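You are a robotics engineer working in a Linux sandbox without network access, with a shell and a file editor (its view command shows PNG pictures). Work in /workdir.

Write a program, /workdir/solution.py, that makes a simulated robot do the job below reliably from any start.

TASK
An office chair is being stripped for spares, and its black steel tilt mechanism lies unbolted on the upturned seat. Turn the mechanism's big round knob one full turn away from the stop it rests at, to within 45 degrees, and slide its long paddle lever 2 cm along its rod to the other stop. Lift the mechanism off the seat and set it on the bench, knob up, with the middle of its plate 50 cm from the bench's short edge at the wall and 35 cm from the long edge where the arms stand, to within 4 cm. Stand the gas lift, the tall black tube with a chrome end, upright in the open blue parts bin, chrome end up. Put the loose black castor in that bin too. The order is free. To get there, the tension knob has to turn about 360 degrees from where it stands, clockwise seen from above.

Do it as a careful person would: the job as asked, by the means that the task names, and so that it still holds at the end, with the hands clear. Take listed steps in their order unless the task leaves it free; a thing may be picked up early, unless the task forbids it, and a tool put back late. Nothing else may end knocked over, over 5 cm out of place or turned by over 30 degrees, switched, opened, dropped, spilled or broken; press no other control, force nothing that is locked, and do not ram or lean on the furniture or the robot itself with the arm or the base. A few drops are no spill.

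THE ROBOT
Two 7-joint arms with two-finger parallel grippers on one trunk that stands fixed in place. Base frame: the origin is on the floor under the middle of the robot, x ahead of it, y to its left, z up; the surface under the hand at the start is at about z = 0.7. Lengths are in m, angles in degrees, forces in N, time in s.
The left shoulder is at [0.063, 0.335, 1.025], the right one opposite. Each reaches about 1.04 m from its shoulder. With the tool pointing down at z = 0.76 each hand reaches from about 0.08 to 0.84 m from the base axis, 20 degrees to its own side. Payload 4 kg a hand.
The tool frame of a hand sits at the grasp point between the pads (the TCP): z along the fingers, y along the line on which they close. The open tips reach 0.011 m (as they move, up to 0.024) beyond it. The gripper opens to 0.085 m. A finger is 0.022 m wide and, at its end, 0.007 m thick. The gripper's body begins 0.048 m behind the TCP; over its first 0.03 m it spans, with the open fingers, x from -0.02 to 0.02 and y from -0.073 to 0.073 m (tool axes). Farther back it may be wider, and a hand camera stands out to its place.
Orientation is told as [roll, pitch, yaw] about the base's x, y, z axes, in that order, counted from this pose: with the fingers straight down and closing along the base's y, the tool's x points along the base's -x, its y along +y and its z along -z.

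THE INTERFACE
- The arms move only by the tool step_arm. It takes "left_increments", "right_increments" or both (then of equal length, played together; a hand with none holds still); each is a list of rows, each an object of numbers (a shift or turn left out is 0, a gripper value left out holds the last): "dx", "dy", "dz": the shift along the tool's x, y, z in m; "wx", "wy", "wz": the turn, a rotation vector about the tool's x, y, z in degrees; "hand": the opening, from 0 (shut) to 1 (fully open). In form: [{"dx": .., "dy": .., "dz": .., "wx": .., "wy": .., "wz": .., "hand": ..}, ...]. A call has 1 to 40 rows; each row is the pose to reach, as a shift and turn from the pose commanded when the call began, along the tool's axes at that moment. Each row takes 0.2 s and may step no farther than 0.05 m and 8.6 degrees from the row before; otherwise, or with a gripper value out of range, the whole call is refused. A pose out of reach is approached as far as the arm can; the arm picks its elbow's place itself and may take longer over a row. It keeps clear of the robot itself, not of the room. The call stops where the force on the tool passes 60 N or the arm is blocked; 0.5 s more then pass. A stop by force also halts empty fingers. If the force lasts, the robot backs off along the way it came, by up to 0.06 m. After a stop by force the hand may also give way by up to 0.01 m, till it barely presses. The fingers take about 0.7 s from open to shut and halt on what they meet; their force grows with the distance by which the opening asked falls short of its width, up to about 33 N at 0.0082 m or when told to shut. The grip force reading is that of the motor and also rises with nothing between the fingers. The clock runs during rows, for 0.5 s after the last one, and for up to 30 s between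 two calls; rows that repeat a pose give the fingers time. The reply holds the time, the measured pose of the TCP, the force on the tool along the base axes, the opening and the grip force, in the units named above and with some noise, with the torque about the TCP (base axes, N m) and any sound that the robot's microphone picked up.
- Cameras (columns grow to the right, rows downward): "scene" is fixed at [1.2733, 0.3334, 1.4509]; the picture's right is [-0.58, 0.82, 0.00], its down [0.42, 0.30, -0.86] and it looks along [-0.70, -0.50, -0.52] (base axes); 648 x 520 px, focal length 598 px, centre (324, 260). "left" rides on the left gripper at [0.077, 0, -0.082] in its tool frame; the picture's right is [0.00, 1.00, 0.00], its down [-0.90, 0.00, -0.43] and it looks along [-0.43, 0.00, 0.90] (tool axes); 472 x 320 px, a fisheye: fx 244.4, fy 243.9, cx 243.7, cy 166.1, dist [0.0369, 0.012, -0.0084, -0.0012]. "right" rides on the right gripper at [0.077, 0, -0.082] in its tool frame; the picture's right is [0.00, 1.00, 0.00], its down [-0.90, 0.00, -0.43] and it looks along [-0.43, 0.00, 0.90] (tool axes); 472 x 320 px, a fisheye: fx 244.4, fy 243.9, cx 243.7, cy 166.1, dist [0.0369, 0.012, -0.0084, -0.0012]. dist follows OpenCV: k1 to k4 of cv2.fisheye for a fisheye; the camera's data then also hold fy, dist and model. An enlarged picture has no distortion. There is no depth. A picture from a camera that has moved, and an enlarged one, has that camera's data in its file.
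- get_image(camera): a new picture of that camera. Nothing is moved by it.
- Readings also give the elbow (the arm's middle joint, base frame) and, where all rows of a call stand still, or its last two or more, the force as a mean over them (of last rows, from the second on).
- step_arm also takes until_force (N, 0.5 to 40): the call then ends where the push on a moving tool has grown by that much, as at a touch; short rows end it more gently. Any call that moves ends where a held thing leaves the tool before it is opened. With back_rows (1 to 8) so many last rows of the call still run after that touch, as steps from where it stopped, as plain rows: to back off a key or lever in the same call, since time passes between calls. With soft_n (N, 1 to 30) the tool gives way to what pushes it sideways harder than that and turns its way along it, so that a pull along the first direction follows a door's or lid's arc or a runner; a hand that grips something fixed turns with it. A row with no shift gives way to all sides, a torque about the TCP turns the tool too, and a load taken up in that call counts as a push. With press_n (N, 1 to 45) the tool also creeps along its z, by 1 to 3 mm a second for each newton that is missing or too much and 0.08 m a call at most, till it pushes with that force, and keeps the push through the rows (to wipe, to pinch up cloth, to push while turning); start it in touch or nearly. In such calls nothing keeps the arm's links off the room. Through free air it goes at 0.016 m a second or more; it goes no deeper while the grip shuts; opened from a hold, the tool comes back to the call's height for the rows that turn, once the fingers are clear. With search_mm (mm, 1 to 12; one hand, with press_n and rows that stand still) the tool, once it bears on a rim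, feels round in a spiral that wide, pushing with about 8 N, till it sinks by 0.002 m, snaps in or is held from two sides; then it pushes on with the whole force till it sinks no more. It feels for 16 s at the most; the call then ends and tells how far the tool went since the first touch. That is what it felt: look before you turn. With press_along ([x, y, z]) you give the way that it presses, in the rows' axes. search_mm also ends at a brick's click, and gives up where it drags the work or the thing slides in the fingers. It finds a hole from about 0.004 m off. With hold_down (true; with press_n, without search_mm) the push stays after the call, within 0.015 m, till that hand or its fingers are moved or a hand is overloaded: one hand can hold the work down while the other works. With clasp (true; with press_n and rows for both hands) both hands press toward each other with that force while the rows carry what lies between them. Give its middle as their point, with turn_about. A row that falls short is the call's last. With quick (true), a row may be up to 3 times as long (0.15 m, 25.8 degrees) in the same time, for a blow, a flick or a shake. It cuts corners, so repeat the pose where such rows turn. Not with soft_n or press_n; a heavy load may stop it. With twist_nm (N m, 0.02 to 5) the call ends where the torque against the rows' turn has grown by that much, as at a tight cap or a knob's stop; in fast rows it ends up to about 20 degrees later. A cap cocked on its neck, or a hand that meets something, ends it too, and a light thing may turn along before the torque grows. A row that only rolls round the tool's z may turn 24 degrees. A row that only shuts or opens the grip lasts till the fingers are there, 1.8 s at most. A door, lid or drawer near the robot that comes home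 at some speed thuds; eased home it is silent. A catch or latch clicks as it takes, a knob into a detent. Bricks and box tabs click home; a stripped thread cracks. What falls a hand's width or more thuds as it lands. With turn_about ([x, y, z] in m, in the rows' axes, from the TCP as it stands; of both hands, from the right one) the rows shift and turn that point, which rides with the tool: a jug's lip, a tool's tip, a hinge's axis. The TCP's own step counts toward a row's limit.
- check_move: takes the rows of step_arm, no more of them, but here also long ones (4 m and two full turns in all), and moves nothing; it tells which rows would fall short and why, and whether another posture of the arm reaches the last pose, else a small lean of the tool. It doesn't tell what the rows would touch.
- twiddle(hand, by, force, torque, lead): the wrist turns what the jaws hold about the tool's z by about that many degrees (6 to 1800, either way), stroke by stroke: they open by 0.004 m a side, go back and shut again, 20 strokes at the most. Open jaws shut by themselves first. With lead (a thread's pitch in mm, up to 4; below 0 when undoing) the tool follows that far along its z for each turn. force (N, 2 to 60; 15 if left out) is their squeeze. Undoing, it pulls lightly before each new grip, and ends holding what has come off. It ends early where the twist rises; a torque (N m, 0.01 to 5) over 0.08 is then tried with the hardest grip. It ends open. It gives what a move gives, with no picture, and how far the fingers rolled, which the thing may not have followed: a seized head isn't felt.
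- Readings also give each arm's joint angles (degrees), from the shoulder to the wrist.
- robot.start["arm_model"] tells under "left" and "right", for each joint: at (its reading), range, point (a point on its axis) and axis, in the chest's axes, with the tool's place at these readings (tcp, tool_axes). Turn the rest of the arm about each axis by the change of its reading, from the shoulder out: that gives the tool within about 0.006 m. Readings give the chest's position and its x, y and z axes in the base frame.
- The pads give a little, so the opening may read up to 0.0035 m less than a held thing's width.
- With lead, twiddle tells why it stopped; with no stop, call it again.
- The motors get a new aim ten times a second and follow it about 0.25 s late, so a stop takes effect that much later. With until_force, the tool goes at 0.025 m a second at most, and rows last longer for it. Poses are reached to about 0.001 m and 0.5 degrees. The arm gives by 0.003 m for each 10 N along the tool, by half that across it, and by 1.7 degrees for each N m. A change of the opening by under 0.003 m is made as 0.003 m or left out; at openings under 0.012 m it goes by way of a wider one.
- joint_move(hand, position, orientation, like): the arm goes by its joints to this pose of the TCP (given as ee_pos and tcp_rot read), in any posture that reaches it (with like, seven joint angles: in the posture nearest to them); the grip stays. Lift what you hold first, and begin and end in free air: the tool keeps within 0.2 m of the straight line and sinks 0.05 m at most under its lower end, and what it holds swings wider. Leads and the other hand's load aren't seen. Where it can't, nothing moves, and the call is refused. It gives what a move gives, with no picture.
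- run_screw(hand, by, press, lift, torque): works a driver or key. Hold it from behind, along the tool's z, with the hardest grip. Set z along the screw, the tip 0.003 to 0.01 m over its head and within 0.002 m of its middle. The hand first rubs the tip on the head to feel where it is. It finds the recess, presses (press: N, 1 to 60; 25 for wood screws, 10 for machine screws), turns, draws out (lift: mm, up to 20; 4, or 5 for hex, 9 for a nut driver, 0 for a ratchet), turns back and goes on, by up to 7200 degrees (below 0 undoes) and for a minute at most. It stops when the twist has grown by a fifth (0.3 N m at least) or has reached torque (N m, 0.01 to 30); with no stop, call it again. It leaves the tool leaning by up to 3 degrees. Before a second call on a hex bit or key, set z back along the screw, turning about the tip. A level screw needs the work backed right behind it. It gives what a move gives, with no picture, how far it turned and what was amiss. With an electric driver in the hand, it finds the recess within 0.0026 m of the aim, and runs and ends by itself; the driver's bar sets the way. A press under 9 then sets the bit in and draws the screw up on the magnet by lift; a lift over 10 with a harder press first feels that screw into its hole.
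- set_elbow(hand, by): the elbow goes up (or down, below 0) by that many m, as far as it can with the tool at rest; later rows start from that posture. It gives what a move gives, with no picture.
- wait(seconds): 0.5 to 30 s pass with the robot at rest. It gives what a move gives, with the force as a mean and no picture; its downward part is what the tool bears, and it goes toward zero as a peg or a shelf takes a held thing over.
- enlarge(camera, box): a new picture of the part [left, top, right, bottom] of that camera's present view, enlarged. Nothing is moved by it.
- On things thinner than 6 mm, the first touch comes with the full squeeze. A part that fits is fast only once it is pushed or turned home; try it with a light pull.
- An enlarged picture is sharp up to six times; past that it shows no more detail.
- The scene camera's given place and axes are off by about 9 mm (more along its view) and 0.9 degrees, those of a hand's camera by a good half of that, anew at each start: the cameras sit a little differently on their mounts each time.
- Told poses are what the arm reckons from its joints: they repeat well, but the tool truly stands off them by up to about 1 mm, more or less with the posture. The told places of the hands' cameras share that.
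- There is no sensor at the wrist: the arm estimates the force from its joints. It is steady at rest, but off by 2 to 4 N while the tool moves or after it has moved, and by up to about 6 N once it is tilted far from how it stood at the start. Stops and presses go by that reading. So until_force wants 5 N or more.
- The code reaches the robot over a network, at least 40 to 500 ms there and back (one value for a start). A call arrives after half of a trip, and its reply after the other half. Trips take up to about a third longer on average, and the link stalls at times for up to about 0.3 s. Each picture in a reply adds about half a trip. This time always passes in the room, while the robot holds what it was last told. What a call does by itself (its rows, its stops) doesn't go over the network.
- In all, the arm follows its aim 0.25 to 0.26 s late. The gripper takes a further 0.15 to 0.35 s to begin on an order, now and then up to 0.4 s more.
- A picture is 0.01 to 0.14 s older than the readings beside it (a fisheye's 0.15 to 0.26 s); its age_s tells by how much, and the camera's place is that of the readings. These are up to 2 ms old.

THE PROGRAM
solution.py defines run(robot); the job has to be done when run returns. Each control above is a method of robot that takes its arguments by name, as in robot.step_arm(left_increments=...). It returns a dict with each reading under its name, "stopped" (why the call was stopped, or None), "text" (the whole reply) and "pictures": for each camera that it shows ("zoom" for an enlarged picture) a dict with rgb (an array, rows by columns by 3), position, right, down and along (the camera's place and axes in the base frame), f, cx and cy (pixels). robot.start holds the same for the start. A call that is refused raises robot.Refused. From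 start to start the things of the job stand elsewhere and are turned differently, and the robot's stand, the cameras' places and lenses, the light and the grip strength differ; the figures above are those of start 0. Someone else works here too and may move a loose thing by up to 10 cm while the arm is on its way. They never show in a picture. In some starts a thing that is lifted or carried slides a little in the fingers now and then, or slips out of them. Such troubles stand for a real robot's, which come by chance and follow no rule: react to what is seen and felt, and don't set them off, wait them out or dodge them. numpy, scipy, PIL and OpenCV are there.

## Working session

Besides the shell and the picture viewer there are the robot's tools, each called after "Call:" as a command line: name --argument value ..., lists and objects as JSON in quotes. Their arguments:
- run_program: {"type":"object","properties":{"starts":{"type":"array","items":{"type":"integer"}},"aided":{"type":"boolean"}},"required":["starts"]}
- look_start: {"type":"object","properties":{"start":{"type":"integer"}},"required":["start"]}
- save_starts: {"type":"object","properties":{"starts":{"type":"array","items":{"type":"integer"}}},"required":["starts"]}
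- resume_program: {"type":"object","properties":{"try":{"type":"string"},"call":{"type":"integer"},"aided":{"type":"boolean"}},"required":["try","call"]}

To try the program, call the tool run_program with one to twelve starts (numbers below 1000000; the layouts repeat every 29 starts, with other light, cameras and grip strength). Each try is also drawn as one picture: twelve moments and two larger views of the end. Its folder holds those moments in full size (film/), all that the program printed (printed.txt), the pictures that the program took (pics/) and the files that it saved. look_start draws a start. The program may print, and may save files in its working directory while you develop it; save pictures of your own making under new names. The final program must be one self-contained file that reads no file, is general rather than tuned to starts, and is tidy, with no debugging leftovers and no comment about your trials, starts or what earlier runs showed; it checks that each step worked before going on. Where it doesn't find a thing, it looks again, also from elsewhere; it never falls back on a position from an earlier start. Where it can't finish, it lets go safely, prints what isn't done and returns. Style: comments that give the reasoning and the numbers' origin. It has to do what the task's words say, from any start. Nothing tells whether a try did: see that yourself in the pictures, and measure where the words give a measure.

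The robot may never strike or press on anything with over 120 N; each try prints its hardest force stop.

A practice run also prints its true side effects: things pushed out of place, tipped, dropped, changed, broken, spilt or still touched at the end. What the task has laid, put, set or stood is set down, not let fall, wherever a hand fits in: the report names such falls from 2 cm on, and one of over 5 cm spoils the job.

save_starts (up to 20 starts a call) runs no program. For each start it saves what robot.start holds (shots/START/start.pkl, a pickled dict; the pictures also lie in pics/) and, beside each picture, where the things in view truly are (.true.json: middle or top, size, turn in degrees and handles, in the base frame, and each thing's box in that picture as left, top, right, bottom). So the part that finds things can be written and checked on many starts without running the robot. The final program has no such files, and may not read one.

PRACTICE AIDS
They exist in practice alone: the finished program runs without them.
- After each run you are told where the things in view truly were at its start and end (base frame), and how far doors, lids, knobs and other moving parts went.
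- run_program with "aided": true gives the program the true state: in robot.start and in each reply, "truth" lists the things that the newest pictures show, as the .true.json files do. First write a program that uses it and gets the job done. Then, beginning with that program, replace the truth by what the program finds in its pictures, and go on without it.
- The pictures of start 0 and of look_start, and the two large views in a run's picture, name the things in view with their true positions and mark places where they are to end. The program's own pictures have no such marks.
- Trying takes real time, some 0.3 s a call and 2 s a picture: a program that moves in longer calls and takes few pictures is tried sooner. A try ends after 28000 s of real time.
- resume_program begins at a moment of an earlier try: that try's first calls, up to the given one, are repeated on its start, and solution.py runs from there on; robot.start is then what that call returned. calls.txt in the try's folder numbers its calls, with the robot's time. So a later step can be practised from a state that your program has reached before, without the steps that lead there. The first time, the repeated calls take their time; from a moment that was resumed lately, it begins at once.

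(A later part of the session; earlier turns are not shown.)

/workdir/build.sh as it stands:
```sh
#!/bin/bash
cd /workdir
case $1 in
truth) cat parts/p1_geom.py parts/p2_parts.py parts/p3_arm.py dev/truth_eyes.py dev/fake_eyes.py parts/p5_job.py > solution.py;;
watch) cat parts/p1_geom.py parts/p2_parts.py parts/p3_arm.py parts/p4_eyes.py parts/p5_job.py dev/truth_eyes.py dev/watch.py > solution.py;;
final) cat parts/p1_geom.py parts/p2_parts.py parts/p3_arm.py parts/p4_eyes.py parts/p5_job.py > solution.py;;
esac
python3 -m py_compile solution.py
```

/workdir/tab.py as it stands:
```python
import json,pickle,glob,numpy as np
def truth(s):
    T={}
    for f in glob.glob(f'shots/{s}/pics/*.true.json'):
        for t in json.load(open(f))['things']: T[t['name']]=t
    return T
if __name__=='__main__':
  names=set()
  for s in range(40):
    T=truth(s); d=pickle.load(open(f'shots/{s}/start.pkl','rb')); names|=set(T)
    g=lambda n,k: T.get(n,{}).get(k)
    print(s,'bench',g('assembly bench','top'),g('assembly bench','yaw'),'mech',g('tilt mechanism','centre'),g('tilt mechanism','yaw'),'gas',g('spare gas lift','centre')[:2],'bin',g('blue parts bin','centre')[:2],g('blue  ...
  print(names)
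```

```bash
cd /workdir; cat parts/p5_job.py
```

```text
# ------------------------------------------------------------------------------- the job

FROM_WALL_EDGE, FROM_ARMS_EDGE = 0.50, 0.35
HOVER = 0.09                # from here the camera sees the part and the fingers are clear of it
LANDING = 0.03              # the last stretch down is made by feel
ALMOST = 0.01 * UP          # ... so that a hand need only be clear this far above its place
FLOOR_TOP = 3.0             # a height for blocks that nothing may pass over

# The robot's own stand: the beam that carries the arms and the post on it.
STAND = [Block(level([0, 0, 0]), np.array([0.18, 0.46]), 0.745),
         Block(level([-0.035, 0, 0]), np.array([0.03, 0.03]), FLOOR_TOP)]

# hold: the tool's pose in the part's axes; width: what the jaws then read; cost: how unwelcome.
Grasp = namedtuple("Grasp", "hold width cost")
Plan = namedtuple("Plan", "arm grasp route")


def hover_over(tool):
    """Up and back from a grasp, so that the open fingers leave the part cleanly."""
    return tool.shifted(HOVER * unit(UP - tool.R[:, 2]))


def way_in(tool):
    return [Pose(p, tool.R) for p in np.linspace(hover_over(tool).p, tool.p, 4)]


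def as_load(part, hold, bulk=True):
    balls = np.c_[hold.local(part.balls[:, :3]), part.balls[:, 3]] if bulk else NO_LOAD.balls
    return Load(part.weight, hold.local(part.centre), balls)


def moved(a, b, symmetric=False):
    """Whether two sightings differ by more than a grasp or a set-down forgives."""
    return apart(a.p, b.p) > 0.012 or (not symmetric and abs(wrap(a.yaw - b.yaw)) > 8)


class Job:
    def __init__(self, robot):
        self.link = Link(robot)
        self.eyes = Eyes(self.link)
        self.arms = [Arm(self.link, side, self.obstacles) for side in ("left", "right")]
        self.left, self.right = self.arms
        self.left.other, self.right.other = self.right, self.left
        self.fixed = STAND + [Block(level([0, 0, 0]), np.array([2.0, 2.0]), BENCH)]
        self.where = {}             # part's name -> its pose when last seen
        self.in_hand = None         # the part being worked on is no obstacle
        self.goal = None
        self.knob_turned = 0.0

    # -- knowing the bench

    def obstacles(self, but=None):
        return self.fixed + [block for part in (MECHANISM, BIN, CASTOR, GAS_LIFT)
                             if part.name in self.where and part is not self.in_hand and part is not but
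                             for block in blocks_of(part, self.where[part.name])]

    def at(self, part):
        if part.name not in self.where:
            raise Trouble(f"the {part.name} is nowhere to be seen")
        return self.where[part.name]

    def park(self, arm):
        """Hand high above the bench in front of its shoulder, the camera looking over the work."""
        pose = Pose(np.array([0.36, 0.85 * arm.shoulder[1], BENCH + 0.52]), TOOL_AT_ZERO)
        if np.linalg.norm(arm.target.p - pose.p) > 0.005:
            arm.travel(pose)

    def survey(self):
        for arm in self.arms:
            self.park(arm)
        self.where.update(self.eyes.survey(self.where))
        if self.goal is None:
            corner, seat = self.eyes.bench()
            self.goal = corner([FROM_ARMS_EDGE, -FROM_WALL_EDGE, 0])
            self.fixed += [seat, Block(level(corner([0, 1.0, 0]), corner.yaw), np.array([2.0, 1.0]), FLOOR_TOP)]

    def look_again(self, arm, part):
        """Find a part anew with a hand's camera; True if it is no longer where it was."""
        before = self.at(part)
        found = self.eyes.close_look(arm.side, part, before)
        if found is None:
            raise Trouble(f"the {part.name} is not where it was")
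        self.where[part.name] = found
        return moved(before, found, symmetric=part is GAS_LIFT)

    def in_bin(self, part):
        return (np.abs(self.at(BIN).local(self.at(part).p)[:2]) < [0.11, 0.07]).all()

    def gaps(self, balls, poses, but=None):
        """For each pose: the least gap between balls, given in its axes, and what stands on the bench."""
        centres = np.array([pose(balls[:, :3]) for pose in poses])
        return np.min([(block.distance(centres) - balls[:, 3]).min(1)
                       for block in self.obstacles(but) if block.top > BENCH], 0)

    # -- carrying

    def carry_route(self, arm, part, hold, start, place, first, bound):
        """The Route that takes a part from `start` to just above `place`, if it costs under `bound`.

        The way runs up, round the shoulder and down, as low as it can: the lower, the less harm
        is done if the part slips.  Without `first`, the way in from the hover comes before it.
        """
        load, weight = as_load(part, hold), as_load(part, hold, bulk=False)
        ends = [pose.p - arm.shoulder for pose in (start, place)]
        reach, angle = np.hypot(*np.array(ends).T[:2]), bearing(np.array(ends))
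        sweep = angle[1] - angle[0]
        turn = sweep + wrap(place.yaw - start.yaw - sweep)
        steps = int(max(apart(start.p, place.p) / 0.035, abs(turn) / 10)) + 1
        lowest = max(self.at(part).p[2], place.p[2]) + LANDING

        def column(pose, z0, z1):
            count = int(np.ceil(abs(z1 - z0) / 0.035))
            return [level(at_height(pose.p, z), pose.yaw) for z in np.linspace(z0, z1, count + 1)[1:]]

        best = None
        for extra in np.arange(0, 0.16, 0.025):
            height, penalty = lowest + extra, 60 * extra
            if penalty >= (best.cost if best else bound):
                break
            rise, fall = column(start, start.p[2], height), column(place, height, place.p[2] + LANDING)
            across = [level(at_height(arm.shoulder + np.interp(s, [0, 1], reach) * toward(angle[0] + s * sweep),
                                      height), start.yaw + s * turn) for s in np.linspace(0, 1, steps + 1)[1:]]
            # 0.015 m lower, for what the part may sag or slide in the fingers.
            if self.gaps(part.balls, [pose.shifted(-0.015 * UP) for pose in across]).min() < LEAST_ROOM:
                continue
            poses = [pose.then(hold) for pose in rise + across + fall + [place.shifted(ALMOST)]]
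            loads = [weight] * len(rise) + [load] * len(across) + [weight] * (len(fall) + 1)
            if first is None:
                poses, loads = way_in(start.then(hold)) + poses, [NO_LOAD] * 4 + loads
            route = arm.route(poses, loads, first)
            if route and route.cost + penalty < (best.cost if best else bound):
                best = Route(route.poses[:-1], route.postures[:-1], route.cost + penalty)
        return best

    def plan_carry(self, part, start, picks, places, held=False):
        """The best Plan among some picks (arm, grasp) and the places (cost, pose) that go with a hold.

        The strain at a way's two ends is quick to find and bounds its cost, so that only the
        promising ways need be worked out.
        """
        def strain(arm, grasp, pose):
            return arm.least_strain(pose.then(grasp.hold), as_load(part, grasp.hold, bulk=False))

        rated = [(strain(arm, grasp, start.shifted(ALMOST)), arm, grasp) for arm, grasp in picks]
        options = []
        for at_start, arm, grasp in sorted(rated, key=lambda pick: pick[0] + pick[2].cost)[:12]:
            for cost, place in places(grasp.hold) if np.isfinite(at_start) else []:
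                cost += grasp.cost + abs(wrap(place.yaw - start.yaw)) / 90
                options.append((cost + max(at_start, strain(arm, grasp, place.shifted(ALMOST))), cost, arm, grasp, place))
        best, least = None, np.inf
        for count, (bound, cost, arm, grasp, place) in enumerate(sorted(options, key=lambda option: option[0])):
            if bound >= least or count > (25 if best else 150):
                break
            route = self.carry_route(arm, part, grasp.hold, start, place, arm.joints if held else None, least - cost)
            if route:
                best, least = Plan(arm, grasp, route), cost + route.cost
        if best is None:
            raise Trouble(f"there is no free way to carry the {part.name}")
        return best

    def approach(self, part, choose):
        """Bring a hand over a part, following it if someone moves it meanwhile.

        `choose` gives the Plan for the part as it is known; the last one is returned.
        """
        for _ in range(4):
            self.in_hand = part
            plan = choose()
            self.in_hand = None
            self.park(plan.arm.other)
            plan.arm.travel(plan.route.poses[0], plan.route.postures[0])
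            if not self.look_again(plan.arm, part):
                return plan
        raise Trouble(f"the {part.name} does not stay put")

    def tool_on(self, part, grasp):
        return level(self.at(part).p, self.at(part).yaw).then(grasp.hold)

    def take(self, arm, part, grasp):
        """From the hover, close the jaws on a part and check by their opening that it is between."""
        self.in_hand = part
        tool = self.tool_on(part, grasp)
        arm.go(hover_over(tool))
        arm.go(tool, step=0.005, until_force=15)
        arm.grip(0.0)
        self.check_hold(arm, part, grasp)

    def check_hold(self, arm, part, grasp):
        if abs(arm.opening - grasp.width) > 0.008:
            raise Trouble(f"the {part.name} is not in the jaws (they read {arm.opening:.3f} m)")

    def let_go(self, arm):
        """Open and back away, first by a little only so that the fingers touch nothing beside."""
        arm.load = NO_LOAD
        arm.grip(arm.opening + 0.016)
        arm.go(hover_over(arm.target), step=0.02)
        arm.grip(FULL_OPENING)
        self.in_hand = None

    def set_down(self, arm, part):
        """Lower until the support bears the part's whole weight and a little more."""
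        start = arm.target
        if arm.line(start.shifted(-(LANDING + 0.02) * UP), step=0.003, until_force=part.weight + 6):
            raise Trouble(f"the {part.name} met nothing to stand on")

    def transfer(self, part, grasps, places, landmark=None):
        """Pick a part up and set it down at one of `places`, which may depend on a `landmark`."""
        picks = [(arm, grasp) for arm in self.arms for grasp in grasps]
        arm, grasp, _ = self.approach(part, lambda: self.plan_carry(part, self.at(part), picks, places))
        self.take(arm, part, grasp)
        arm.load = as_load(part, grasp.hold)
        for _ in range(4):
            here = arm.target.then(grasp.hold.inverse())
            arm.follow(*self.plan_carry(part, here, [(arm, grasp)], places, held=True).route[:2])
            self.check_hold(arm, part, grasp)
            if landmark is None or not self.look_again(arm, landmark):
                break
        self.set_down(arm, part)
        self.where[part.name] = arm.pose.then(grasp.hold.inverse())
        self.let_go(arm)

    # -- the steps

    def places_in_bin(self, part, yaws, end):
        """Places on the bin's floor toward one end (+1: the front), where part and hand have room."""
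        def places(hold):
            bin_pose, hand = self.at(BIN), np.c_[hold(HAND_BALLS[:, :3]), HAND_BALLS[:, 3]]
            rated = []
            for yaw in yaws:
                spots = [level(bin_pose([x, y, BIN_FLOOR]), bin_pose.yaw + yaw)
                         for x in np.linspace(-0.06, 0.06, 9) for y in (-0.012, 0, 0.012)]
                gaps = self.gaps(np.vstack([part.balls, hand + [*ALMOST, 0]]), spots)
                costs = (np.maximum(0.035 - gaps, 0) / 0.005) ** 2 - 40 * end * bin_pose.local([s.p for s in spots])[:, 0]
                rated.append((costs.min(), spots[costs.argmin()]))
            return rated
        return places

    def bin_castor(self):
        if self.in_bin(CASTOR):
            return
        # Best across hood and wheel, beside the stem; else across the wheel, past the hood's ends.
        grasps = [Grasp(Pose(at_height(shift * toward(line), CASTOR_TOP - 0.008), aim(line + side, 14)), width, cost)
                  for line, shift, width, cost in ((20, 0.003, 0.061, 0), (35, 0.003, 0.061, 1), (75, 0.0, 0.058, 3))
                  for side in (90, -90)]
        self.transfer(CASTOR, grasps, self.places_in_bin(CASTOR, range(0, 360, 20), 1), BIN)

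    def bin_gas_lift(self):
        if self.in_bin(GAS_LIFT):
            return
        # From the side, under the chrome end's top: the palm stays off the valve's button there.
        grasps = [Grasp(Pose(np.array([0, 0, GAS_LIFT_TOP - below]), aim(heading, tilt)), 0.027, cost)
                  for heading in range(0, 360, 20) for tilt, below, cost in ((55, 0.06, 0), (25, 0.03, 3))]
        self.transfer(GAS_LIFT, grasps, self.places_in_bin(GAS_LIFT, range(0, 360, 20), -1), BIN)

    def room_at_paddle(self, poses):
        """Whether a hand could get at the paddle; a ball of its size stands in for it."""
        return self.gaps(np.array([[*PADDLE[:2] - [0.01, 0], 0.1, 0.065]]), poses, but=MECHANISM) > LEAST_ROOM

    def places_for_mechanism(self):
        """The goal and, for the heavy lift off the seat, also stops on the way to it."""
        on_seat = self.at(MECHANISM).p[2] > BENCH + 0.02
        shifts = [(x, y) for x in (-0.08, -0.04, 0, 0.04, 0.08) for y in (0, -0.04, -0.08, -0.12, -0.16)]
        places = [level(self.goal + [x, y, 0], yaw) for x, y in shifts for yaw in range(-30, 91, 10)]
        gaps = self.gaps(MECHANISM.balls, places, but=MECHANISM)
        final = self.room_at_paddle(places) & [apart(place.p, self.goal) < 0.001 for place in places]
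        return [(6 * (not done) + (max(0.05 - gap, 0) / 0.015) ** 2, place)
                for place, gap, done in zip(places, gaps, final) if gap > 0.02 and (done or on_seat)]

    def move_mechanism(self):
        # The jaws take the knob along a line that passes (nearly) over the centre of mass, 17
        # degrees off the plate's long axis; otherwise the plate swings down about that line.
        # A flat hand keeps the arm's own weight nearer to the shoulder.
        turns = [(aim(heading + side, tilt), abs(heading + 17) / 3 + tilt / 50)
                 for heading in (-17, -12, -7) for side in (0, 180) for tilt in (0, 30, 55, 65, 74, 80)]
        grasps = [Grasp(Pose(KNOB - 0.004 * R[:, 2], R), 0.057, cost) for R, cost in turns]
        for _ in range(3):
            now = self.at(MECHANISM)
            if apart(now.p, self.goal) < 0.022 and self.room_at_paddle([now])[0]:
                return
            places = self.places_for_mechanism()
            self.transfer(MECHANISM, grasps, lambda hold: places)
            self.survey()

    def reach(self, part, grasps, arms):
        """The Plan for the easiest of some grasps, for work on a part where it stands."""
        options = []
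        for arm in arms:
            for grasp in grasps:
                route = arm.route(way_in(self.tool_on(part, grasp)), [NO_LOAD] * 4)
                if route:
                    options.append((grasp.cost + route.cost + arm.remoteness(route.postures[0]), Plan(arm, grasp, route)))
        if not options:
            raise Trouble(f"no hand can get at the {part.name}")
        return min(options, key=lambda option: option[0])[1]

    def slide_lever(self):
        if self.eyes.slide > LEVER_TRAVEL - 0.003:
            return
        spot = at_height(PADDLE - [self.eyes.slide, 0, 0], 0.03)
        grasps = [Grasp(Pose(spot, aim(heading, tilt)), 0.036, abs(tilt) / 10)
                  for heading in (22, 202) for tilt in (0, -25, 25)]
        arm, grasp, _ = self.approach(MECHANISM, lambda: self.reach(MECHANISM, grasps, self.arms))
        self.take(arm, MECHANISM, grasp)
        pull = -self.at(MECHANISM).R[:, 0] * [1, 1, 0]
        arm.line(arm.target.shifted((LEVER_TRAVEL - self.eyes.slide + 0.006) * pull), step=0.003)
        self.let_go(arm)

    def turn_knob(self):
        if self.knob_turned > 345:
            return
        grasps = [Grasp(Pose(KNOB + [0, 0, 0.008], aim(heading, 0)), 0.057, 0) for heading in range(0, 360, 30)]
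        plan = self.approach(MECHANISM, lambda: self.reach(MECHANISM, grasps, [self.left]))
        arm = plan.arm
        arm.roll(-90 - arm.wrist_roll)
        spot = self.at(MECHANISM).local(arm.target.R.T + self.at(MECHANISM).p).T
        self.take(arm, MECHANISM, plan.grasp._replace(hold=Pose(plan.grasp.hold.p, spot)))
        while True:
            stroke = min(360 - self.knob_turned, 180)
            arm.roll(stroke)
            self.knob_turned += stroke
            self.eyes.close_look(arm.side, MECHANISM, self.at(MECHANISM), quiet=True)
            if self.knob_turned > 345:
                break
            arm.grip(FULL_OPENING)
            arm.roll(-stroke)
            arm.grip(0.0)
        self.let_go(arm)

    def recover(self):
        for arm in self.arms:
            arm.target = arm.pose
            if arm.opening < FULL_OPENING - 0.004 or arm.load is not NO_LOAD:
                if arm.load is not NO_LOAD and arm.opening > 0.01:
                    arm.line(arm.target.shifted(-0.2 * UP), step=0.005, until_force=arm.load.weight + 6)
                self.let_go(arm)
        self.in_hand = None


def run(robot):
    job = Job(robot)
    for step in (job.bin_castor, job.move_mechanism, job.slide_lever, job.turn_knob, job.bin_gas_lift):
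        for _ in range(3):
            try:
                print("STEP", step.__name__)
                job.survey()
                step()
                break
            except Trouble as trouble:
                print(f"{step.__name__}: {trouble}")
                job.recover()
    job.survey()
```

```bash
cd /workdir; cat dev/truth_eyes.py dev/fake_eyes.py dev/mock.py dev/cam.py
```

```text
import pickle, time
np.set_printoptions(precision=3, suppress=True, linewidth=220)
TRUTH = {}
def truth_pose(part):
    T = TRUTH
    if part is MECHANISM:
        t = T['tilt mechanism']; return level(np.array(t['centre']) - [0, 0, 0.033], t['yaw'] + 90)
    if part is BIN:
        t = T['blue parts bin']; return level(at_height(t['centre'], BENCH), bearing(np.array(t['handles'][0]) - t['centre']))
    if part is GAS_LIFT:
        t = T['spare gas lift']
        if t['tilt'] > 10: return None
        return level(at_height(t['centre'], t['foot_top_z'][0]), 0)
    if part is CASTOR:
        t = T['spare castor']; c = np.array(t['centre'])
        yaw = t['yaw'] - 90
        return level(at_height(c - 0.032 * toward(yaw) + 0.003 * toward(yaw + 90), c[2] - 0.027), yaw)
def brief():
    out = []
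    for n, k in (('tilt mechanism', 'mech'), ('tension knob', 'knob'), ('tilt lock lever', 'lever'), ('blue parts bin', 'bin'), ('spare gas lift', 'gas'), ('spare castor', 'cas'), ('spare castor wheel', 'wheel')):
        t = TRUTH.get(n)
        if t: out.append((k, (t['now'],) if 'now' in t else tuple(t['centre']) + (t.get('yaw'), t.get('tilt'))))
    return dict(out)
_call = Link.call
_last = {}
def logged(self, control, **a):
    try:
        r = _call(self, control, **a)
    except Trouble as e:
        print('   REFUSED', control, e); raise
    for t in r.get('truth') or []: TRUTH[t['name']] = t
    L = self.readings; self.n = getattr(self, 'n', 0) + 1
    if control not in ('get_image', 'enlarge'):
        hs = [a['hand']] if 'hand' in a else [h for h in ('left', 'right') if h + '_increments' in a] or [getattr(self, 'h', 'left')]
        h = self.h = hs[0]
        print(f"  {self.n:3d} {L['t']:6.1f} {control[:5]} {h[0]}", L[h + '_ee_pos'], [round(x) for x in L[h + '_tcp_rot']], 'F', L[h + '_contact_force'], 'T', L[h + '_wrist_torque'], 'w', L[h + '_grip_width'], 'q', [round(x) for x in L[h + '_joint angles']], (L['stopped'] or '')[:110])
    b = brief()
    ch = {k: v for k, v in b.items() if k not in _last or np.abs((np.array(v, float) - np.array(_last[k], float)) / ([0.002] * 3 + [1.5, 1.5] if len(v) > 1 else [0.0005 if k == 'lever' else 1])).max() > 1}
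    if ch:
        print('        truth', ch); _last.update(ch)
    return r
Link.call = logged


def project(pic, P):
    d = np.asarray(P, float) - pic['position']
    x, y, z = d @ pic['right'], d @ pic['down'], d @ pic['along']
    r = np.hypot(x, y) + 1e-12; t = np.arctan2(r, z); k = pic['dist']; t2 = t * t
    s = t * (1 + t2 * (k[0] + t2 * (k[1] + t2 * (k[2] + t2 * k[3])))) / r
    return np.stack([pic['cx'] + pic['f'] * x * s, pic['cy'] + pic['fy'] * y * s], -1)
class Eyes:
    def __init__(s, link):
        s.link = link; s.k = 0
        for t in link.readings.get('truth', []): TRUTH[t['name']] = t
    @property
    def slide(s): return TRUTH['tilt lock lever']['now']
    def keep(s, tag, pic):
        s.k += 1
        pickle.dump(dict(pic=pic, truth=dict(TRUTH), readings={k: v for k, v in s.link.readings.items() if k not in ('pictures', 'truth')}), open(f'p{s.k:03d}_{tag}.pkl', 'wb'))
    def wide(s, side, tag):
        pic = s.link.call('get_image', camera=side)['pictures'][side]; s.keep(f'{tag}_{side}', pic); return pic
    def zoom(s, side, pic, part, tag):
        pose = truth_pose(part)
        if pose is None: return
        pts = np.array([[x + a * hx, y + b * hy, c * top] for x, y, hx, hy, top in part.blocks for a in (-1, 1) for b in (-1, 1) for c in (0, 1)])
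        uv = project(pic, pose(pts)); lo, hi = uv.min(0), uv.max(0); c = (lo + hi) / 2; h = max((hi - lo).max() / 2 + 10, 40)
        box = [int(v) for v in np.clip(np.r_[c - h, c + h], 0, [472, 320, 472, 320])]
        if min(box[2] - box[0], box[3] - box[1]) > 30:
            s.keep(f'{tag}_{side}_{part.name[:3]}Z', s.link.call('enlarge', camera=side, box=box)['pictures']['zoom'])
    def survey(s, where):
        s.link.call('wait', seconds=0.5)
        for side in ('left', 'right'):
            pic = s.wide(side, 'sv')
            if not where or s.k > 30:
                for part in ((CASTOR, BIN) if side == 'left' else (MECHANISM, GAS_LIFT)): s.zoom(side, pic, part, 'sv')
        return {p.name: truth_pose(p) for p in (MECHANISM, BIN, CASTOR, GAS_LIFT) if truth_pose(p) is not None}
    def bench(s):
        c = np.array(TRUTH['assembly bench']['top'])
        return level(c + [-0.39, 0.65, 0]), Block(level(c + [0.244, -0.391, 0], -62), np.array([0.234, 0.218]), 0.76)
    def close_look(s, side, part, before, quiet=False):
        if quiet:
            s.link.call('get_image', camera=side); return
        s.link.call('wait', seconds=0.5)
        if part is BIN: s.wide('left' if side == 'right' else 'right', 'cl_bin2')
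        pic = s.wide(side, 'cl_' + part.name[:3])
        return truth_pose(part)
"""Kinematic mock of the robot, for testing the planner offline."""
import sys,pickle,time,numpy as np
sys.path.insert(0,'/workdir')
import solution as S
from tab import truth
from scipy.spatial.transform import Rotation as Rot
class Refused(Exception): pass
class Robot:
    Refused=Refused
    def __init__(s,n):
        s.start=pickle.load(open(f'/workdir/shots/{n}/start.pkl','rb')); s.r=dict(s.start); s.r['t']=0
        S.TRUTH.clear(); S.TRUTH.update(truth(n)); s.job=None; s.held=None
    def arm(s,h): return s.job.left if h=='left' else s.job.right
    def put(s,h,pose,q):
        s.r[h+'_ee_pos']=pose.p.round(4).tolist(); s.r[h+'_tcp_rot']=Rot.from_matrix(pose.R@S.TOOL_AT_ZERO).as_euler('xyz',degrees=True).tolist(); s.r[h+'_joint angles']=list(q)
        if s.held and s.held[0]==h: s.W[s.held[1].name]=pose.then(s.held[2])
    def out(s,st=None): s.r['stopped']=st; return dict(s.r)
    def wait(s,seconds): s.r['t']+=seconds; return s.out()
    def joint_move(s,hand,position,orientation,like):
        s.r['t']+=max(1.7,np.abs(np.array(like)-s.r[hand+'_joint angles']).max()/27)
        s.put(hand,S.Pose(np.array(position),Rot.from_euler('xyz',orientation,degrees=True).as_matrix()@S.TOOL_AT_ZERO),like); return s.out()
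    def step_arm(s,**k):
        h='left' if 'left_increments' in k else 'right'; a=s.arm(h); rows=k[h+'_increments']; r=rows[-1]; s.r['t']+=.5+.2*len(rows)
        if 'hand' in r:
            if r['hand']==0:
                p=s.job.in_hand; loc=s.W[p.name].local(a.target.p)
                w={'castor':.06,'gas lift':.027}.get(p.name,.057 if loc[0]>-.1 else .036); s.r[h+'_grip_width']=w
                s.held=(h,p,a.target.inverse().then(s.W[p.name]))
            else: s.r[h+'_grip_width']=r['hand']*.085; s.held=None
            return s.out()
        t=a.target; pose=S.Pose(t([r['dx'],r['dy'],r['dz']]),t.R@Rot.from_rotvec([r['wx'],r['wy'],r['wz']],degrees=True).as_matrix()); st=None
        if 'until_force' in k and s.held and a.load is not S.NO_LOAD:
            z=pose.then(s.held[2]).p[2]; pose=pose.shifted([0,0,(0.70 if s.held[1] is S.MECHANISM else 0.705)-z]); st='touch'
        if s.held and a.load is S.NO_LOAD: s.held=None
        q=a.postures(pose)
        if not len(q): return s.out('out of reach')
        s.put(h,pose,q[np.abs(q-a.joints).sum(1).argmin()]); return s.out(st)
def go(n,quiet=True):
    R=Robot(n); tp=S.truth_pose
    R.W={p.name:tp(p) for p in (S.MECHANISM,S.BIN,S.CASTOR,S.GAS_LIFT)}
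    class E(S.Eyes):
        slide=0
        def survey(s,w): return dict(R.W)
        def close_look(s,side,part,before,quiet=False): return R.W[part.name]
    old=S.Eyes; S.Eyes=E
    if quiet: S.Link.call=S._call
    job=S.Job(R); R.job=job; S.Eyes=old
    ap=job.approach
    def ap2(part,choose):
        p=ap(part,choose); t=job.tool_on(part,p.grasp)
        print('   ',part.name,p.arm.side,'head %.0f tilt %.0f'%(S.bearing(t.R[:,0]),np.degrees(np.arccos(np.clip(-t.R[2,2],-1,1)))),'to',p.route.poses[-1].then(p.grasp.hold.inverse()).p[:2].round(3),round(p.route.poses[-1].then(p.grasp.hold.inverse()).yaw),'cost %.1f'%p.route.cost,end=' '); return p
    job.approach=ap2
    for a in job.arms:
        def fol(poses,post,a=a,f=a.follow):
            q=np.array(post); t0=R.r['t']; f(poses,post)
            print('| zmax %.3f torque %.1f room %.3f t %.0f'%(max(p.p[2] for p in poses),a.shoulder_torque(q,a.load).max(),a.room(q,S.NO_LOAD).min(),R.r['t']-t0),end='')
        a.follow=fol
    t0=time.time(); print('START',n)
    import os
    if os.environ.get('M'): R.W[S.CASTOR.name]=R.W[S.BIN.name]
    for step in (job.move_mechanism,job.slide_lever) if os.environ.get('M') else (job.bin_castor,job.move_mechanism,job.slide_lever,job.turn_knob,job.bin_gas_lift):
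        t1=time.time()
        try: job.survey(); step()
        except S.Trouble as e: print('  TROUBLE',step.__name__,e); job.recover()
        print(' cpu %.1f'%(time.time()-t1))
    print('   sim t %.0f'%R.r['t'])
if __name__=='__main__':
    for n in sys.argv[1:]: go(int(n),quiet=len(sys.argv)>2)
import numpy as np, cv2, pickle
def project(pic,P):
    P=np.asarray(P,float); d=P-np.asarray(pic['position'])
    x,y,z=d@np.asarray(pic['right']),d@np.asarray(pic['down']),d@np.asarray(pic['along'])
    if pic.get('model')=='fisheye':
        r=np.hypot(x,y)+1e-12; t=np.arctan2(r,z); k=pic['dist']; t2=t*t
        s=t*(1+t2*(k[0]+t2*(k[1]+t2*(k[2]+t2*k[3]))))/r
    else: s=1/np.maximum(z,1e-6)
    return np.stack([pic['cx']+pic['f']*x*s,pic['cy']+pic.get('fy',pic['f'])*y*s],-1)
def rays(pic,uv):
    uv=np.asarray(uv,float); x=(uv[...,0]-pic['cx'])/pic['f']; y=(uv[...,1]-pic['cy'])/pic.get('fy',pic['f'])
    if pic.get('model')=='fisheye':
        r=np.hypot(x,y)+1e-12; t=r.copy(); k=pic['dist']
        for _ in range(8):
            t2=t*t; t=r/(1+t2*(k[0]+t2*(k[1]+t2*(k[2]+t2*k[3]))))
        x,y,z=x/r*np.sin(t),y/r*np.sin(t),np.cos(t)
    else: z=np.ones_like(x)
    d=x[...,None]*np.asarray(pic['right'])+y[...,None]*np.asarray(pic['down'])+z[...,None]*np.asarray(pic['along'])
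    return d/np.linalg.norm(d,axis=-1,keepdims=True)
def onplane(pic,uv,z):
    d=rays(pic,uv); c=np.asarray(pic['position']); return c+d*((z-c[2])/d[...,2])[...,None]
def tri(obs):
    A=np.zeros((3,3)); b=np.zeros(3)
    for pic,uv in obs:
        d=rays(pic,uv); M=np.eye(3)-np.outer(d,d); A+=M; b+=M@pic['position']
    return np.linalg.solve(A,b)
def L(p): return pickle.load(open(p,'rb'))
```

```bash
cd /workdir; python3 - <<'E'
import re
p='dev/truth_eyes.py'; s=open(p).read()
if 'def log(' not in s:
    s=s.replace("TRUTH = {}\n","TRUTH = {}\nimport builtins\ndef log(*a, **k):\n    with open('log.txt', 'a') as f: builtins.print(*a, file=f, **k)\ndef print(*a, **k):\n    builtins.print(*a, **k); log(*a, **k)\n",1)
    s=s.replace("print('   REFUSED'","log('   REFUSED'").replace('        print(f"  {self.n:3d}','        log(f"  {self.n:3d}').replace("        print('        truth'","        log('        truth'")
    open(p,'w').write(s)
E
./build.sh truth; python3 dev/mock.py 2 0 2>&1 | tail -30; rm -f log.txt
```

```text
START 2
    castor right head 110 tilt 14 to [ 0.43  -0.123] 152 cost 11.1 | zmax 0.906 torque 26.1 room 0.026 t 8 cpu 4.4
    tilt mechanism right head -12 tilt 80 to [0.648 0.35 ] 60 cost 17.4 | zmax 0.879 torque 37.0 room 0.035 t 14 cpu 18.8
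    tilt mechanism right head -98 tilt 0 to [0.648 0.35 ] 60 cost 5.5  cpu 0.1
    tilt mechanism left head 180 tilt 0 to [0.648 0.35 ] 60 cost 0.5  cpu 0.1
    gas lift right head -20 tilt 55 to [ 0.497 -0.159] -8 cost 9.3 | zmax 1.170 torque 18.9 room 0.067 t 10 cpu 5.0
   sim t 172
START 0
    castor right head 110 tilt 14 to [ 0.36  -0.144] -174 cost 11.1 | zmax 0.906 torque 23.2 room 0.026 t 10 cpu 4.6
    tilt mechanism right head -17 tilt 80 to [0.598 0.3  ] 80 cost 3.7 | zmax 0.879 torque 32.9 room 0.045 t 12 cpu 9.6
    tilt mechanism right head -78 tilt 0 to [0.598 0.3  ] 80 cost 5.5  cpu 0.1
    tilt mechanism left head 170 tilt 0 to [0.598 0.3  ] 80 cost 0.4  cpu 0.1
    gas lift right head 60 tilt 55 to [ 0.434 -0.136] 6 cost 9.3 | zmax 1.170 torque 16.2 room 0.061 t 13 cpu 3.9
   sim t 168
```

Call:
run_program --starts '[2,4,13,15,18,19]' --aided true

```text
start 2: the program ran to its end; ended at 313 s after 138 calls; force stops 0; side effects: none; picture: runs/010_start2/film.png
truly, at the start (base frame, m): tension knob middle [0.924, -0.122, 0.823], turned to 0.0 degrees (shut 0.0, open 720.0); tilt lock lever middle [0.726, -0.212, 0.776], slid to 0.0 (shut 0.0, open 0.02); tilt mechanism middle [0.924, -0.177, 0.792], turned -90.0 degrees; assembly bench top [0.688, 0.2, 0.7], turned -90.0 degrees; spare gas lift middle [0.574, -0.327, 0.872], turned -57.0 degrees; blue parts bin middle [0.438, -0.141, 0.762], turned -118.0 degrees; spare castor middle [0.456, 0.153, 0.727], turned -90.0 degrees; valve button of the spare gas lift middle [0.574, -0.327, 1.049], slid to -0.0 (shut 0.0, open 0.003)
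truly, at the end (base frame, m): tension knob middle [0.602, 0.375, 0.764], turned to 354.4 degrees (shut 0.0, open 720.0); tilt lock lever middle [0.551, 0.143, 0.721], slid to 0.02 (shut 0.0, open 0.02); tilt mechanism middle [0.647, 0.344, 0.733], turned -35.0 degrees; assembly bench top [0.688, 0.2, 0.7], turned -90.0 degrees; spare gas lift middle [0.477, -0.163, 0.876], turned -65.0 degrees; blue parts bin middle [0.438, -0.141, 0.762], turned -118.0 degrees; spare castor middle [0.424, 0.183, 0.727], turned 54.0 degrees; valve button of the spare gas lift middle [0.477, -0.163, 1.052], slid to -0.0 (shut 0.0, open 0.003)
truly, parts that move: tension knob turns from 0 (shut) to 720 (open) degrees: 0 at the start, 0 to 354.4 on the way, 354.4 at the end; tilt lock lever slides from 0 (shut) to 20 (open) mm: 0 at the start, 0 to 20 on the way, 20 at the end; valve button of the spare gas lift slides from 0 (shut) to 3 (open) mm: -0 at the start, -0 to -0 on the way, -0 at the end; spare castor wheel turns from 0 (shut) to 360 (open) degrees: 0 at the start, -349.9 to 0 on the way, -349.9 at the end
STEP bin_castor
bin_castor: the castor is not in the jaws (they read 0.000 m)
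STEP bin_castor
bin_castor: the castor is not in the jaws (they read 0.000 m)
STEP bin_castor
bin_castor: the castor is not in the jaws (they read 0.000 m)
STEP move_mechanism
STEP slide_lever
STEP turn_knob
STEP bin_gas_lift

start 4: the program ran to its end; ended at 304 s after 134 calls; force stops 0; side effects: none; picture: runs/010_start4/film.png
truly, at the start (base frame, m): tension knob middle [0.924, -0.172, 0.823], turned to 0.0 degrees (shut 0.0, open 720.0); tilt lock lever middle [0.726, -0.262, 0.776], slid to 0.0 (shut 0.0, open 0.02); tilt mechanism middle [0.924, -0.227, 0.792], turned -90.0 degrees; assembly bench top [0.688, 0.15, 0.7], turned -90.0 degrees; spare gas lift middle [0.505, -0.453, 0.872], turned -38.0 degrees; blue parts bin middle [0.4, -0.265, 0.762], turned -98.0 degrees; spare castor middle [0.456, 0.103, 0.727], turned -90.0 degrees; valve button of the spare gas lift middle [0.505, -0.453, 1.049], slid to -0.0 (shut 0.0, open 0.003)
truly, at the end (base frame, m): tension knob middle [0.604, 0.336, 0.764], turned to 356.5 degrees (shut 0.0, open 720.0); tilt lock lever middle [0.52, 0.114, 0.721], slid to 0.02 (shut 0.0, open 0.02); tilt mechanism middle [0.644, 0.299, 0.733], turned -43.0 degrees; assembly bench top [0.688, 0.15, 0.7], turned -90.0 degrees; spare gas lift middle [0.443, -0.272, 0.876], turned -46.0 degrees; blue parts bin middle [0.4, -0.265, 0.762], turned -98.0 degrees; spare castor middle [0.396, 0.181, 0.727], turned 3.0 degrees; valve button of the spare gas lift middle [0.443, -0.272, 1.052], slid to -0.0 (shut 0.0, open 0.003)
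truly, parts that move: tension knob turns from 0 (shut) to 720 (open) degrees: 0 at the start, 0 to 356.5 on the way, 356.5 at the end; tilt lock lever slides from 0 (shut) to 20 (open) mm: 0 at the start, 0 to 20 on the way, 20 at the end; valve button of the spare gas lift slides from 0 (shut) to 3 (open) mm: -0 at the start, -0 to -0 on the way, -0 at the end; spare castor wheel turns from 0 (shut) to 360 (open) degrees: 0 at the start, -319.6 to 0 on the way, -319.6 at the end
STEP bin_castor
bin_castor: the castor is not in the jaws (they read 0.000 m)
STEP bin_castor
bin_castor: the castor is not in the jaws (they read 0.000 m)
STEP bin_castor
bin_castor: the castor is not in the jaws (they read 0.000 m)
STEP move_mechanism
STEP slide_lever
STEP turn_knob
STEP bin_gas_lift

start 13: the program ran to its end; ended at 377 s after 157 calls; force stops 0; side effects: none; picture: runs/010_start13/film.png
truly, at the start (base frame, m): tension knob middle [0.874, -0.072, 0.823], turned to 0.0 degrees (shut 0.0, open 720.0); tilt lock lever middle [0.676, -0.162, 0.776], slid to 0.0 (shut 0.0, open 0.02); tilt mechanism middle [0.874, -0.127, 0.792], turned -90.0 degrees; assembly bench top [0.638, 0.25, 0.7], turned -90.0 degrees; spare gas lift middle [0.432, -0.377, 0.872], turned 162.0 degrees; blue parts bin middle [0.349, 0.012, 0.762], turned -61.0 degrees; spare castor middle [0.406, 0.203, 0.727], turned -90.0 degrees; valve button of the spare gas lift middle [0.432, -0.377, 1.049], slid to -0.0 (shut 0.0, open 0.003)
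truly, at the end (base frame, m): tension knob middle [0.553, 0.425, 0.764], turned to 361.8 degrees (shut 0.0, open 720.0); tilt lock lever middle [0.513, 0.192, 0.721], slid to 0.02 (shut 0.0, open 0.02); tilt mechanism middle [0.6, 0.396, 0.733], turned -32.0 degrees; assembly bench top [0.638, 0.25, 0.7], turned -90.0 degrees; spare gas lift middle [0.388, 0.033, 0.876], turned 171.0 degrees; blue parts bin middle [0.349, 0.012, 0.762], turned -61.0 degrees; spare castor middle [0.34, 0.25, 0.727], turned 14.0 degrees; valve button of the spare gas lift middle [0.388, 0.033, 1.052], slid to -0.0 (shut 0.0, open 0.003)
truly, parts that move: tension knob turns from 0 (shut) to 720 (open) degrees: 0 at the start, 0 to 362 on the way, 361.8 at the end; tilt lock lever slides from 0 (shut) to 20 (open) mm: 0 at the start, 0 to 20 on the way, 20 at the end; valve button of the spare gas lift slides from 0 (shut) to 3 (open) mm: -0 at the start, -0 to -0 on the way, -0 at the end; spare castor wheel turns from 0 (shut) to 360 (open) degrees: 0 at the start, -306.2 to 0 on the way, -306.2 at the end
STEP bin_castor
bin_castor: the castor is not in the jaws (they read 0.000 m)
STEP bin_castor
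bin_castor: the castor is not in the jaws (they read 0.000 m)
STEP bin_castor
bin_castor: the castor is not in the jaws (they read 0.000 m)
STEP move_mechanism
STEP slide_lever
STEP turn_knob
STEP bin_gas_lift

start 15: the program ran to its end; ended at 330 s after 132 calls; force stops 0; side effects: none; picture: runs/010_start15/film.png
truly, at the start (base frame, m): tension knob middle [0.824, -0.122, 0.823], turned to 0.0 degrees (shut 0.0, open 720.0); tilt lock lever middle [0.626, -0.212, 0.776], slid to 0.0 (shut 0.0, open 0.02); tilt mechanism middle [0.824, -0.177, 0.792], turned -90.0 degrees; assembly bench top [0.588, 0.2, 0.7], turned -90.0 degrees; spare gas lift middle [0.293, -0.218, 0.872], turned -127.0 degrees; blue parts bin middle [0.38, -0.018, 0.762], turned -71.0 degrees; spare castor middle [0.356, 0.153, 0.727], turned -90.0 degrees; valve button of the spare gas lift middle [0.293, -0.218, 1.049], slid to -0.0 (shut 0.0, open 0.003); spare castor wheel middle [0.388, 0.15, 0.727], turned to 0.0 degrees (shut 0.0, open 360.0); armrest screw middle [0.647, -0.217, 0.75], turned -62.0 degrees
truly, at the end (base frame, m): tension knob middle [0.498, 0.35, 0.764], turned to 356.8 degrees (shut 0.0, open 720.0); tilt lock lever middle [0.555, 0.12, 0.721], slid to 0.02 (shut 0.0, open 0.02); tilt mechanism middle [0.552, 0.341, 0.733], turned -9.0 degrees; assembly bench top [0.588, 0.2, 0.7], turned -90.0 degrees; spare gas lift middle [0.441, -0.009, 0.876], turned -127.0 degrees; blue parts bin middle [0.38, -0.018, 0.762], turned -71.0 degrees; spare castor middle [0.326, -0.021, 0.731], turned -49.0 degrees; valve button of the spare gas lift middle [0.441, -0.009, 1.052], slid to -0.0 (shut 0.0, open 0.003)
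truly, parts that move: tension knob turns from 0 (shut) to 720 (open) degrees: 0 at the start, 0 to 356.9 on the way, 356.8 at the end; tilt lock lever slides from 0 (shut) to 20 (open) mm: 0 at the start, 0 to 20 on the way, 20 at the end; valve button of the spare gas lift slides from 0 (shut) to 3 (open) mm: -0 at the start, -0 to -0 on the way, -0 at the end; spare castor wheel turns from 0 (shut) to 360 (open) degrees: 0 at the start, -47.1 to 0 on the way, -47.1 at the end
STEP bin_castor
STEP move_mechanism
move_mechanism: the right arm stopped short: stopped (right hand): the held thing left the tool; the commanded pose is now the measured one
STEP move_mechanism
STEP slide_lever
STEP turn_knob
STEP bin_gas_lift

start 18: the program ran to its end; ended at 334 s after 156 calls; force stops 0; side effects: none; picture: runs/010_start18/film.png
truly, at the start (base frame, m): tension knob middle [0.824, -0.071, 0.823], turned to 0.0 degrees (shut 0.0, open 720.0); tilt lock lever middle [0.626, -0.162, 0.776], slid to 0.0 (shut 0.0, open 0.02); tilt mechanism middle [0.824, -0.127, 0.792], turned -90.0 degrees; assembly bench top [0.588, 0.25, 0.7], turned -90.0 degrees; spare gas lift middle [0.237, -0.181, 0.872], turned 158.0 degrees; blue parts bin middle [0.279, 0.009, 0.762], turned -18.0 degrees; spare castor middle [0.356, 0.203, 0.727], turned -90.0 degrees; valve button of the spare gas lift middle [0.237, -0.181, 1.049], slid to -0.0 (shut 0.0, open 0.003); armrest screw middle [0.647, -0.167, 0.75], turned -62.0 degrees
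truly, at the end (base frame, m): tension knob middle [0.508, 0.431, 0.764], turned to 401.6 degrees (shut 0.0, open 720.0); tilt lock lever middle [0.426, 0.209, 0.721], slid to 0.02 (shut 0.0, open 0.02); tilt mechanism middle [0.549, 0.394, 0.733], turned -43.0 degrees; assembly bench top [0.588, 0.25, 0.7], turned -90.0 degrees; spare gas lift middle [0.292, 0.049, 0.876], turned 150.0 degrees; blue parts bin middle [0.279, 0.009, 0.762], turned -18.0 degrees; spare castor middle [0.32, 0.234, 0.727], turned 111.0 degrees; valve button of the spare gas lift middle [0.292, 0.049, 1.052], slid to -0.0 (shut 0.0, open 0.003)
truly, parts that move: tension knob turns from 0 (shut) to 720 (open) degrees: 0 at the start, 0 to 401.6 on the way, 401.6 at the end; tilt lock lever slides from 0 (shut) to 20 (open) mm: 0 at the start, 0 to 20 on the way, 20 at the end; valve button of the spare gas lift slides from 0 (shut) to 3 (open) mm: -0 at the start, -0 to -0 on the way, -0 at the end; spare castor wheel turns from 0 (shut) to 360 (open) degrees: 0 at the start, -362.2 to 0 on the way, -362.2 at the end
STEP bin_castor
bin_castor: the castor is not in the jaws (they read 0.000 m)
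STEP bin_castor
bin_castor: the castor is not in the jaws (they read 0.000 m)
STEP bin_castor
bin_castor: the castor is not in the jaws (they read 0.000 m)
STEP move_mechanism
STEP slide_lever
STEP turn_knob
STEP bin_gas_lift

start 19: the program ran to its end; ended at 353 s after 151 calls; force stops 0; side effects: hand brush tipped; hand brush was pushed out of place; tilt plate was dropped, not set down; tilt mechanism was let fall 6 cm into its place; picture: runs/010_start19/film.png
truly, at the start (base frame, m): tension knob middle [0.924, -0.172, 0.823], turned to 0.0 degrees (shut 0.0, open 720.0); tilt lock lever middle [0.726, -0.262, 0.776], slid to 0.0 (shut 0.0, open 0.02); tilt mechanism middle [0.924, -0.227, 0.792], turned -90.0 degrees; assembly bench top [0.688, 0.15, 0.7], turned -90.0 degrees; spare gas lift middle [0.517, -0.402, 0.872], turned 4.0 degrees; blue parts bin middle [0.462, -0.224, 0.762], turned -2.0 degrees; spare castor middle [0.456, 0.103, 0.727], turned -90.0 degrees; valve button of the spare gas lift middle [0.517, -0.402, 1.049], slid to -0.0 (shut 0.0, open 0.003); spare castor wheel middle [0.488, 0.1, 0.727], turned to 0.0 degrees (shut 0.0, open 360.0)
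truly, at the end (base frame, m): tension knob middle [0.607, 0.336, 0.764], turned to 360.0 degrees (shut 0.0, open 720.0); tilt lock lever middle [0.527, 0.113, 0.721], slid to 0.02 (shut 0.0, open 0.02); tilt mechanism middle [0.647, 0.299, 0.733], turned -42.0 degrees; assembly bench top [0.688, 0.15, 0.7], turned -90.0 degrees; spare gas lift middle [0.453, -0.163, 0.876], turned 12.0 degrees; blue parts bin middle [0.462, -0.224, 0.762], turned -2.0 degrees; spare castor middle [0.477, -0.203, 0.731], turned -162.0 degrees; valve button of the spare gas lift middle [0.453, -0.163, 1.052], slid to -0.0 (shut 0.0, open 0.003)
truly, parts that move: tension knob turns from 0 (shut) to 720 (open) degrees: 0 at the start, 0 to 360.1 on the way, 360 at the end; tilt lock lever slides from 0 (shut) to 20 (open) mm: 0 at the start, 0 to 20 on the way, 20 at the end; valve button of the spare gas lift slides from 0 (shut) to 3 (open) mm: -0 at the start, -0 to -0 on the way, -0 at the end; spare castor wheel turns from 0 (shut) to 360 (open) degrees: 0 at the start, -44.4 to 0 on the way, -43.5 at the end
STEP bin_castor
STEP move_mechanism
move_mechanism: the right arm stopped short: stopped (right hand): the held thing left the tool; the commanded pose is now the measured one
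STEP move_mechanism
move_mechanism: the left arm stopped short: stopped (left hand): the held thing left the tool; the commanded pose is now the measured one
STEP move_mechanism
STEP slide_lever
STEP turn_knob
STEP bin_gas_lift
```

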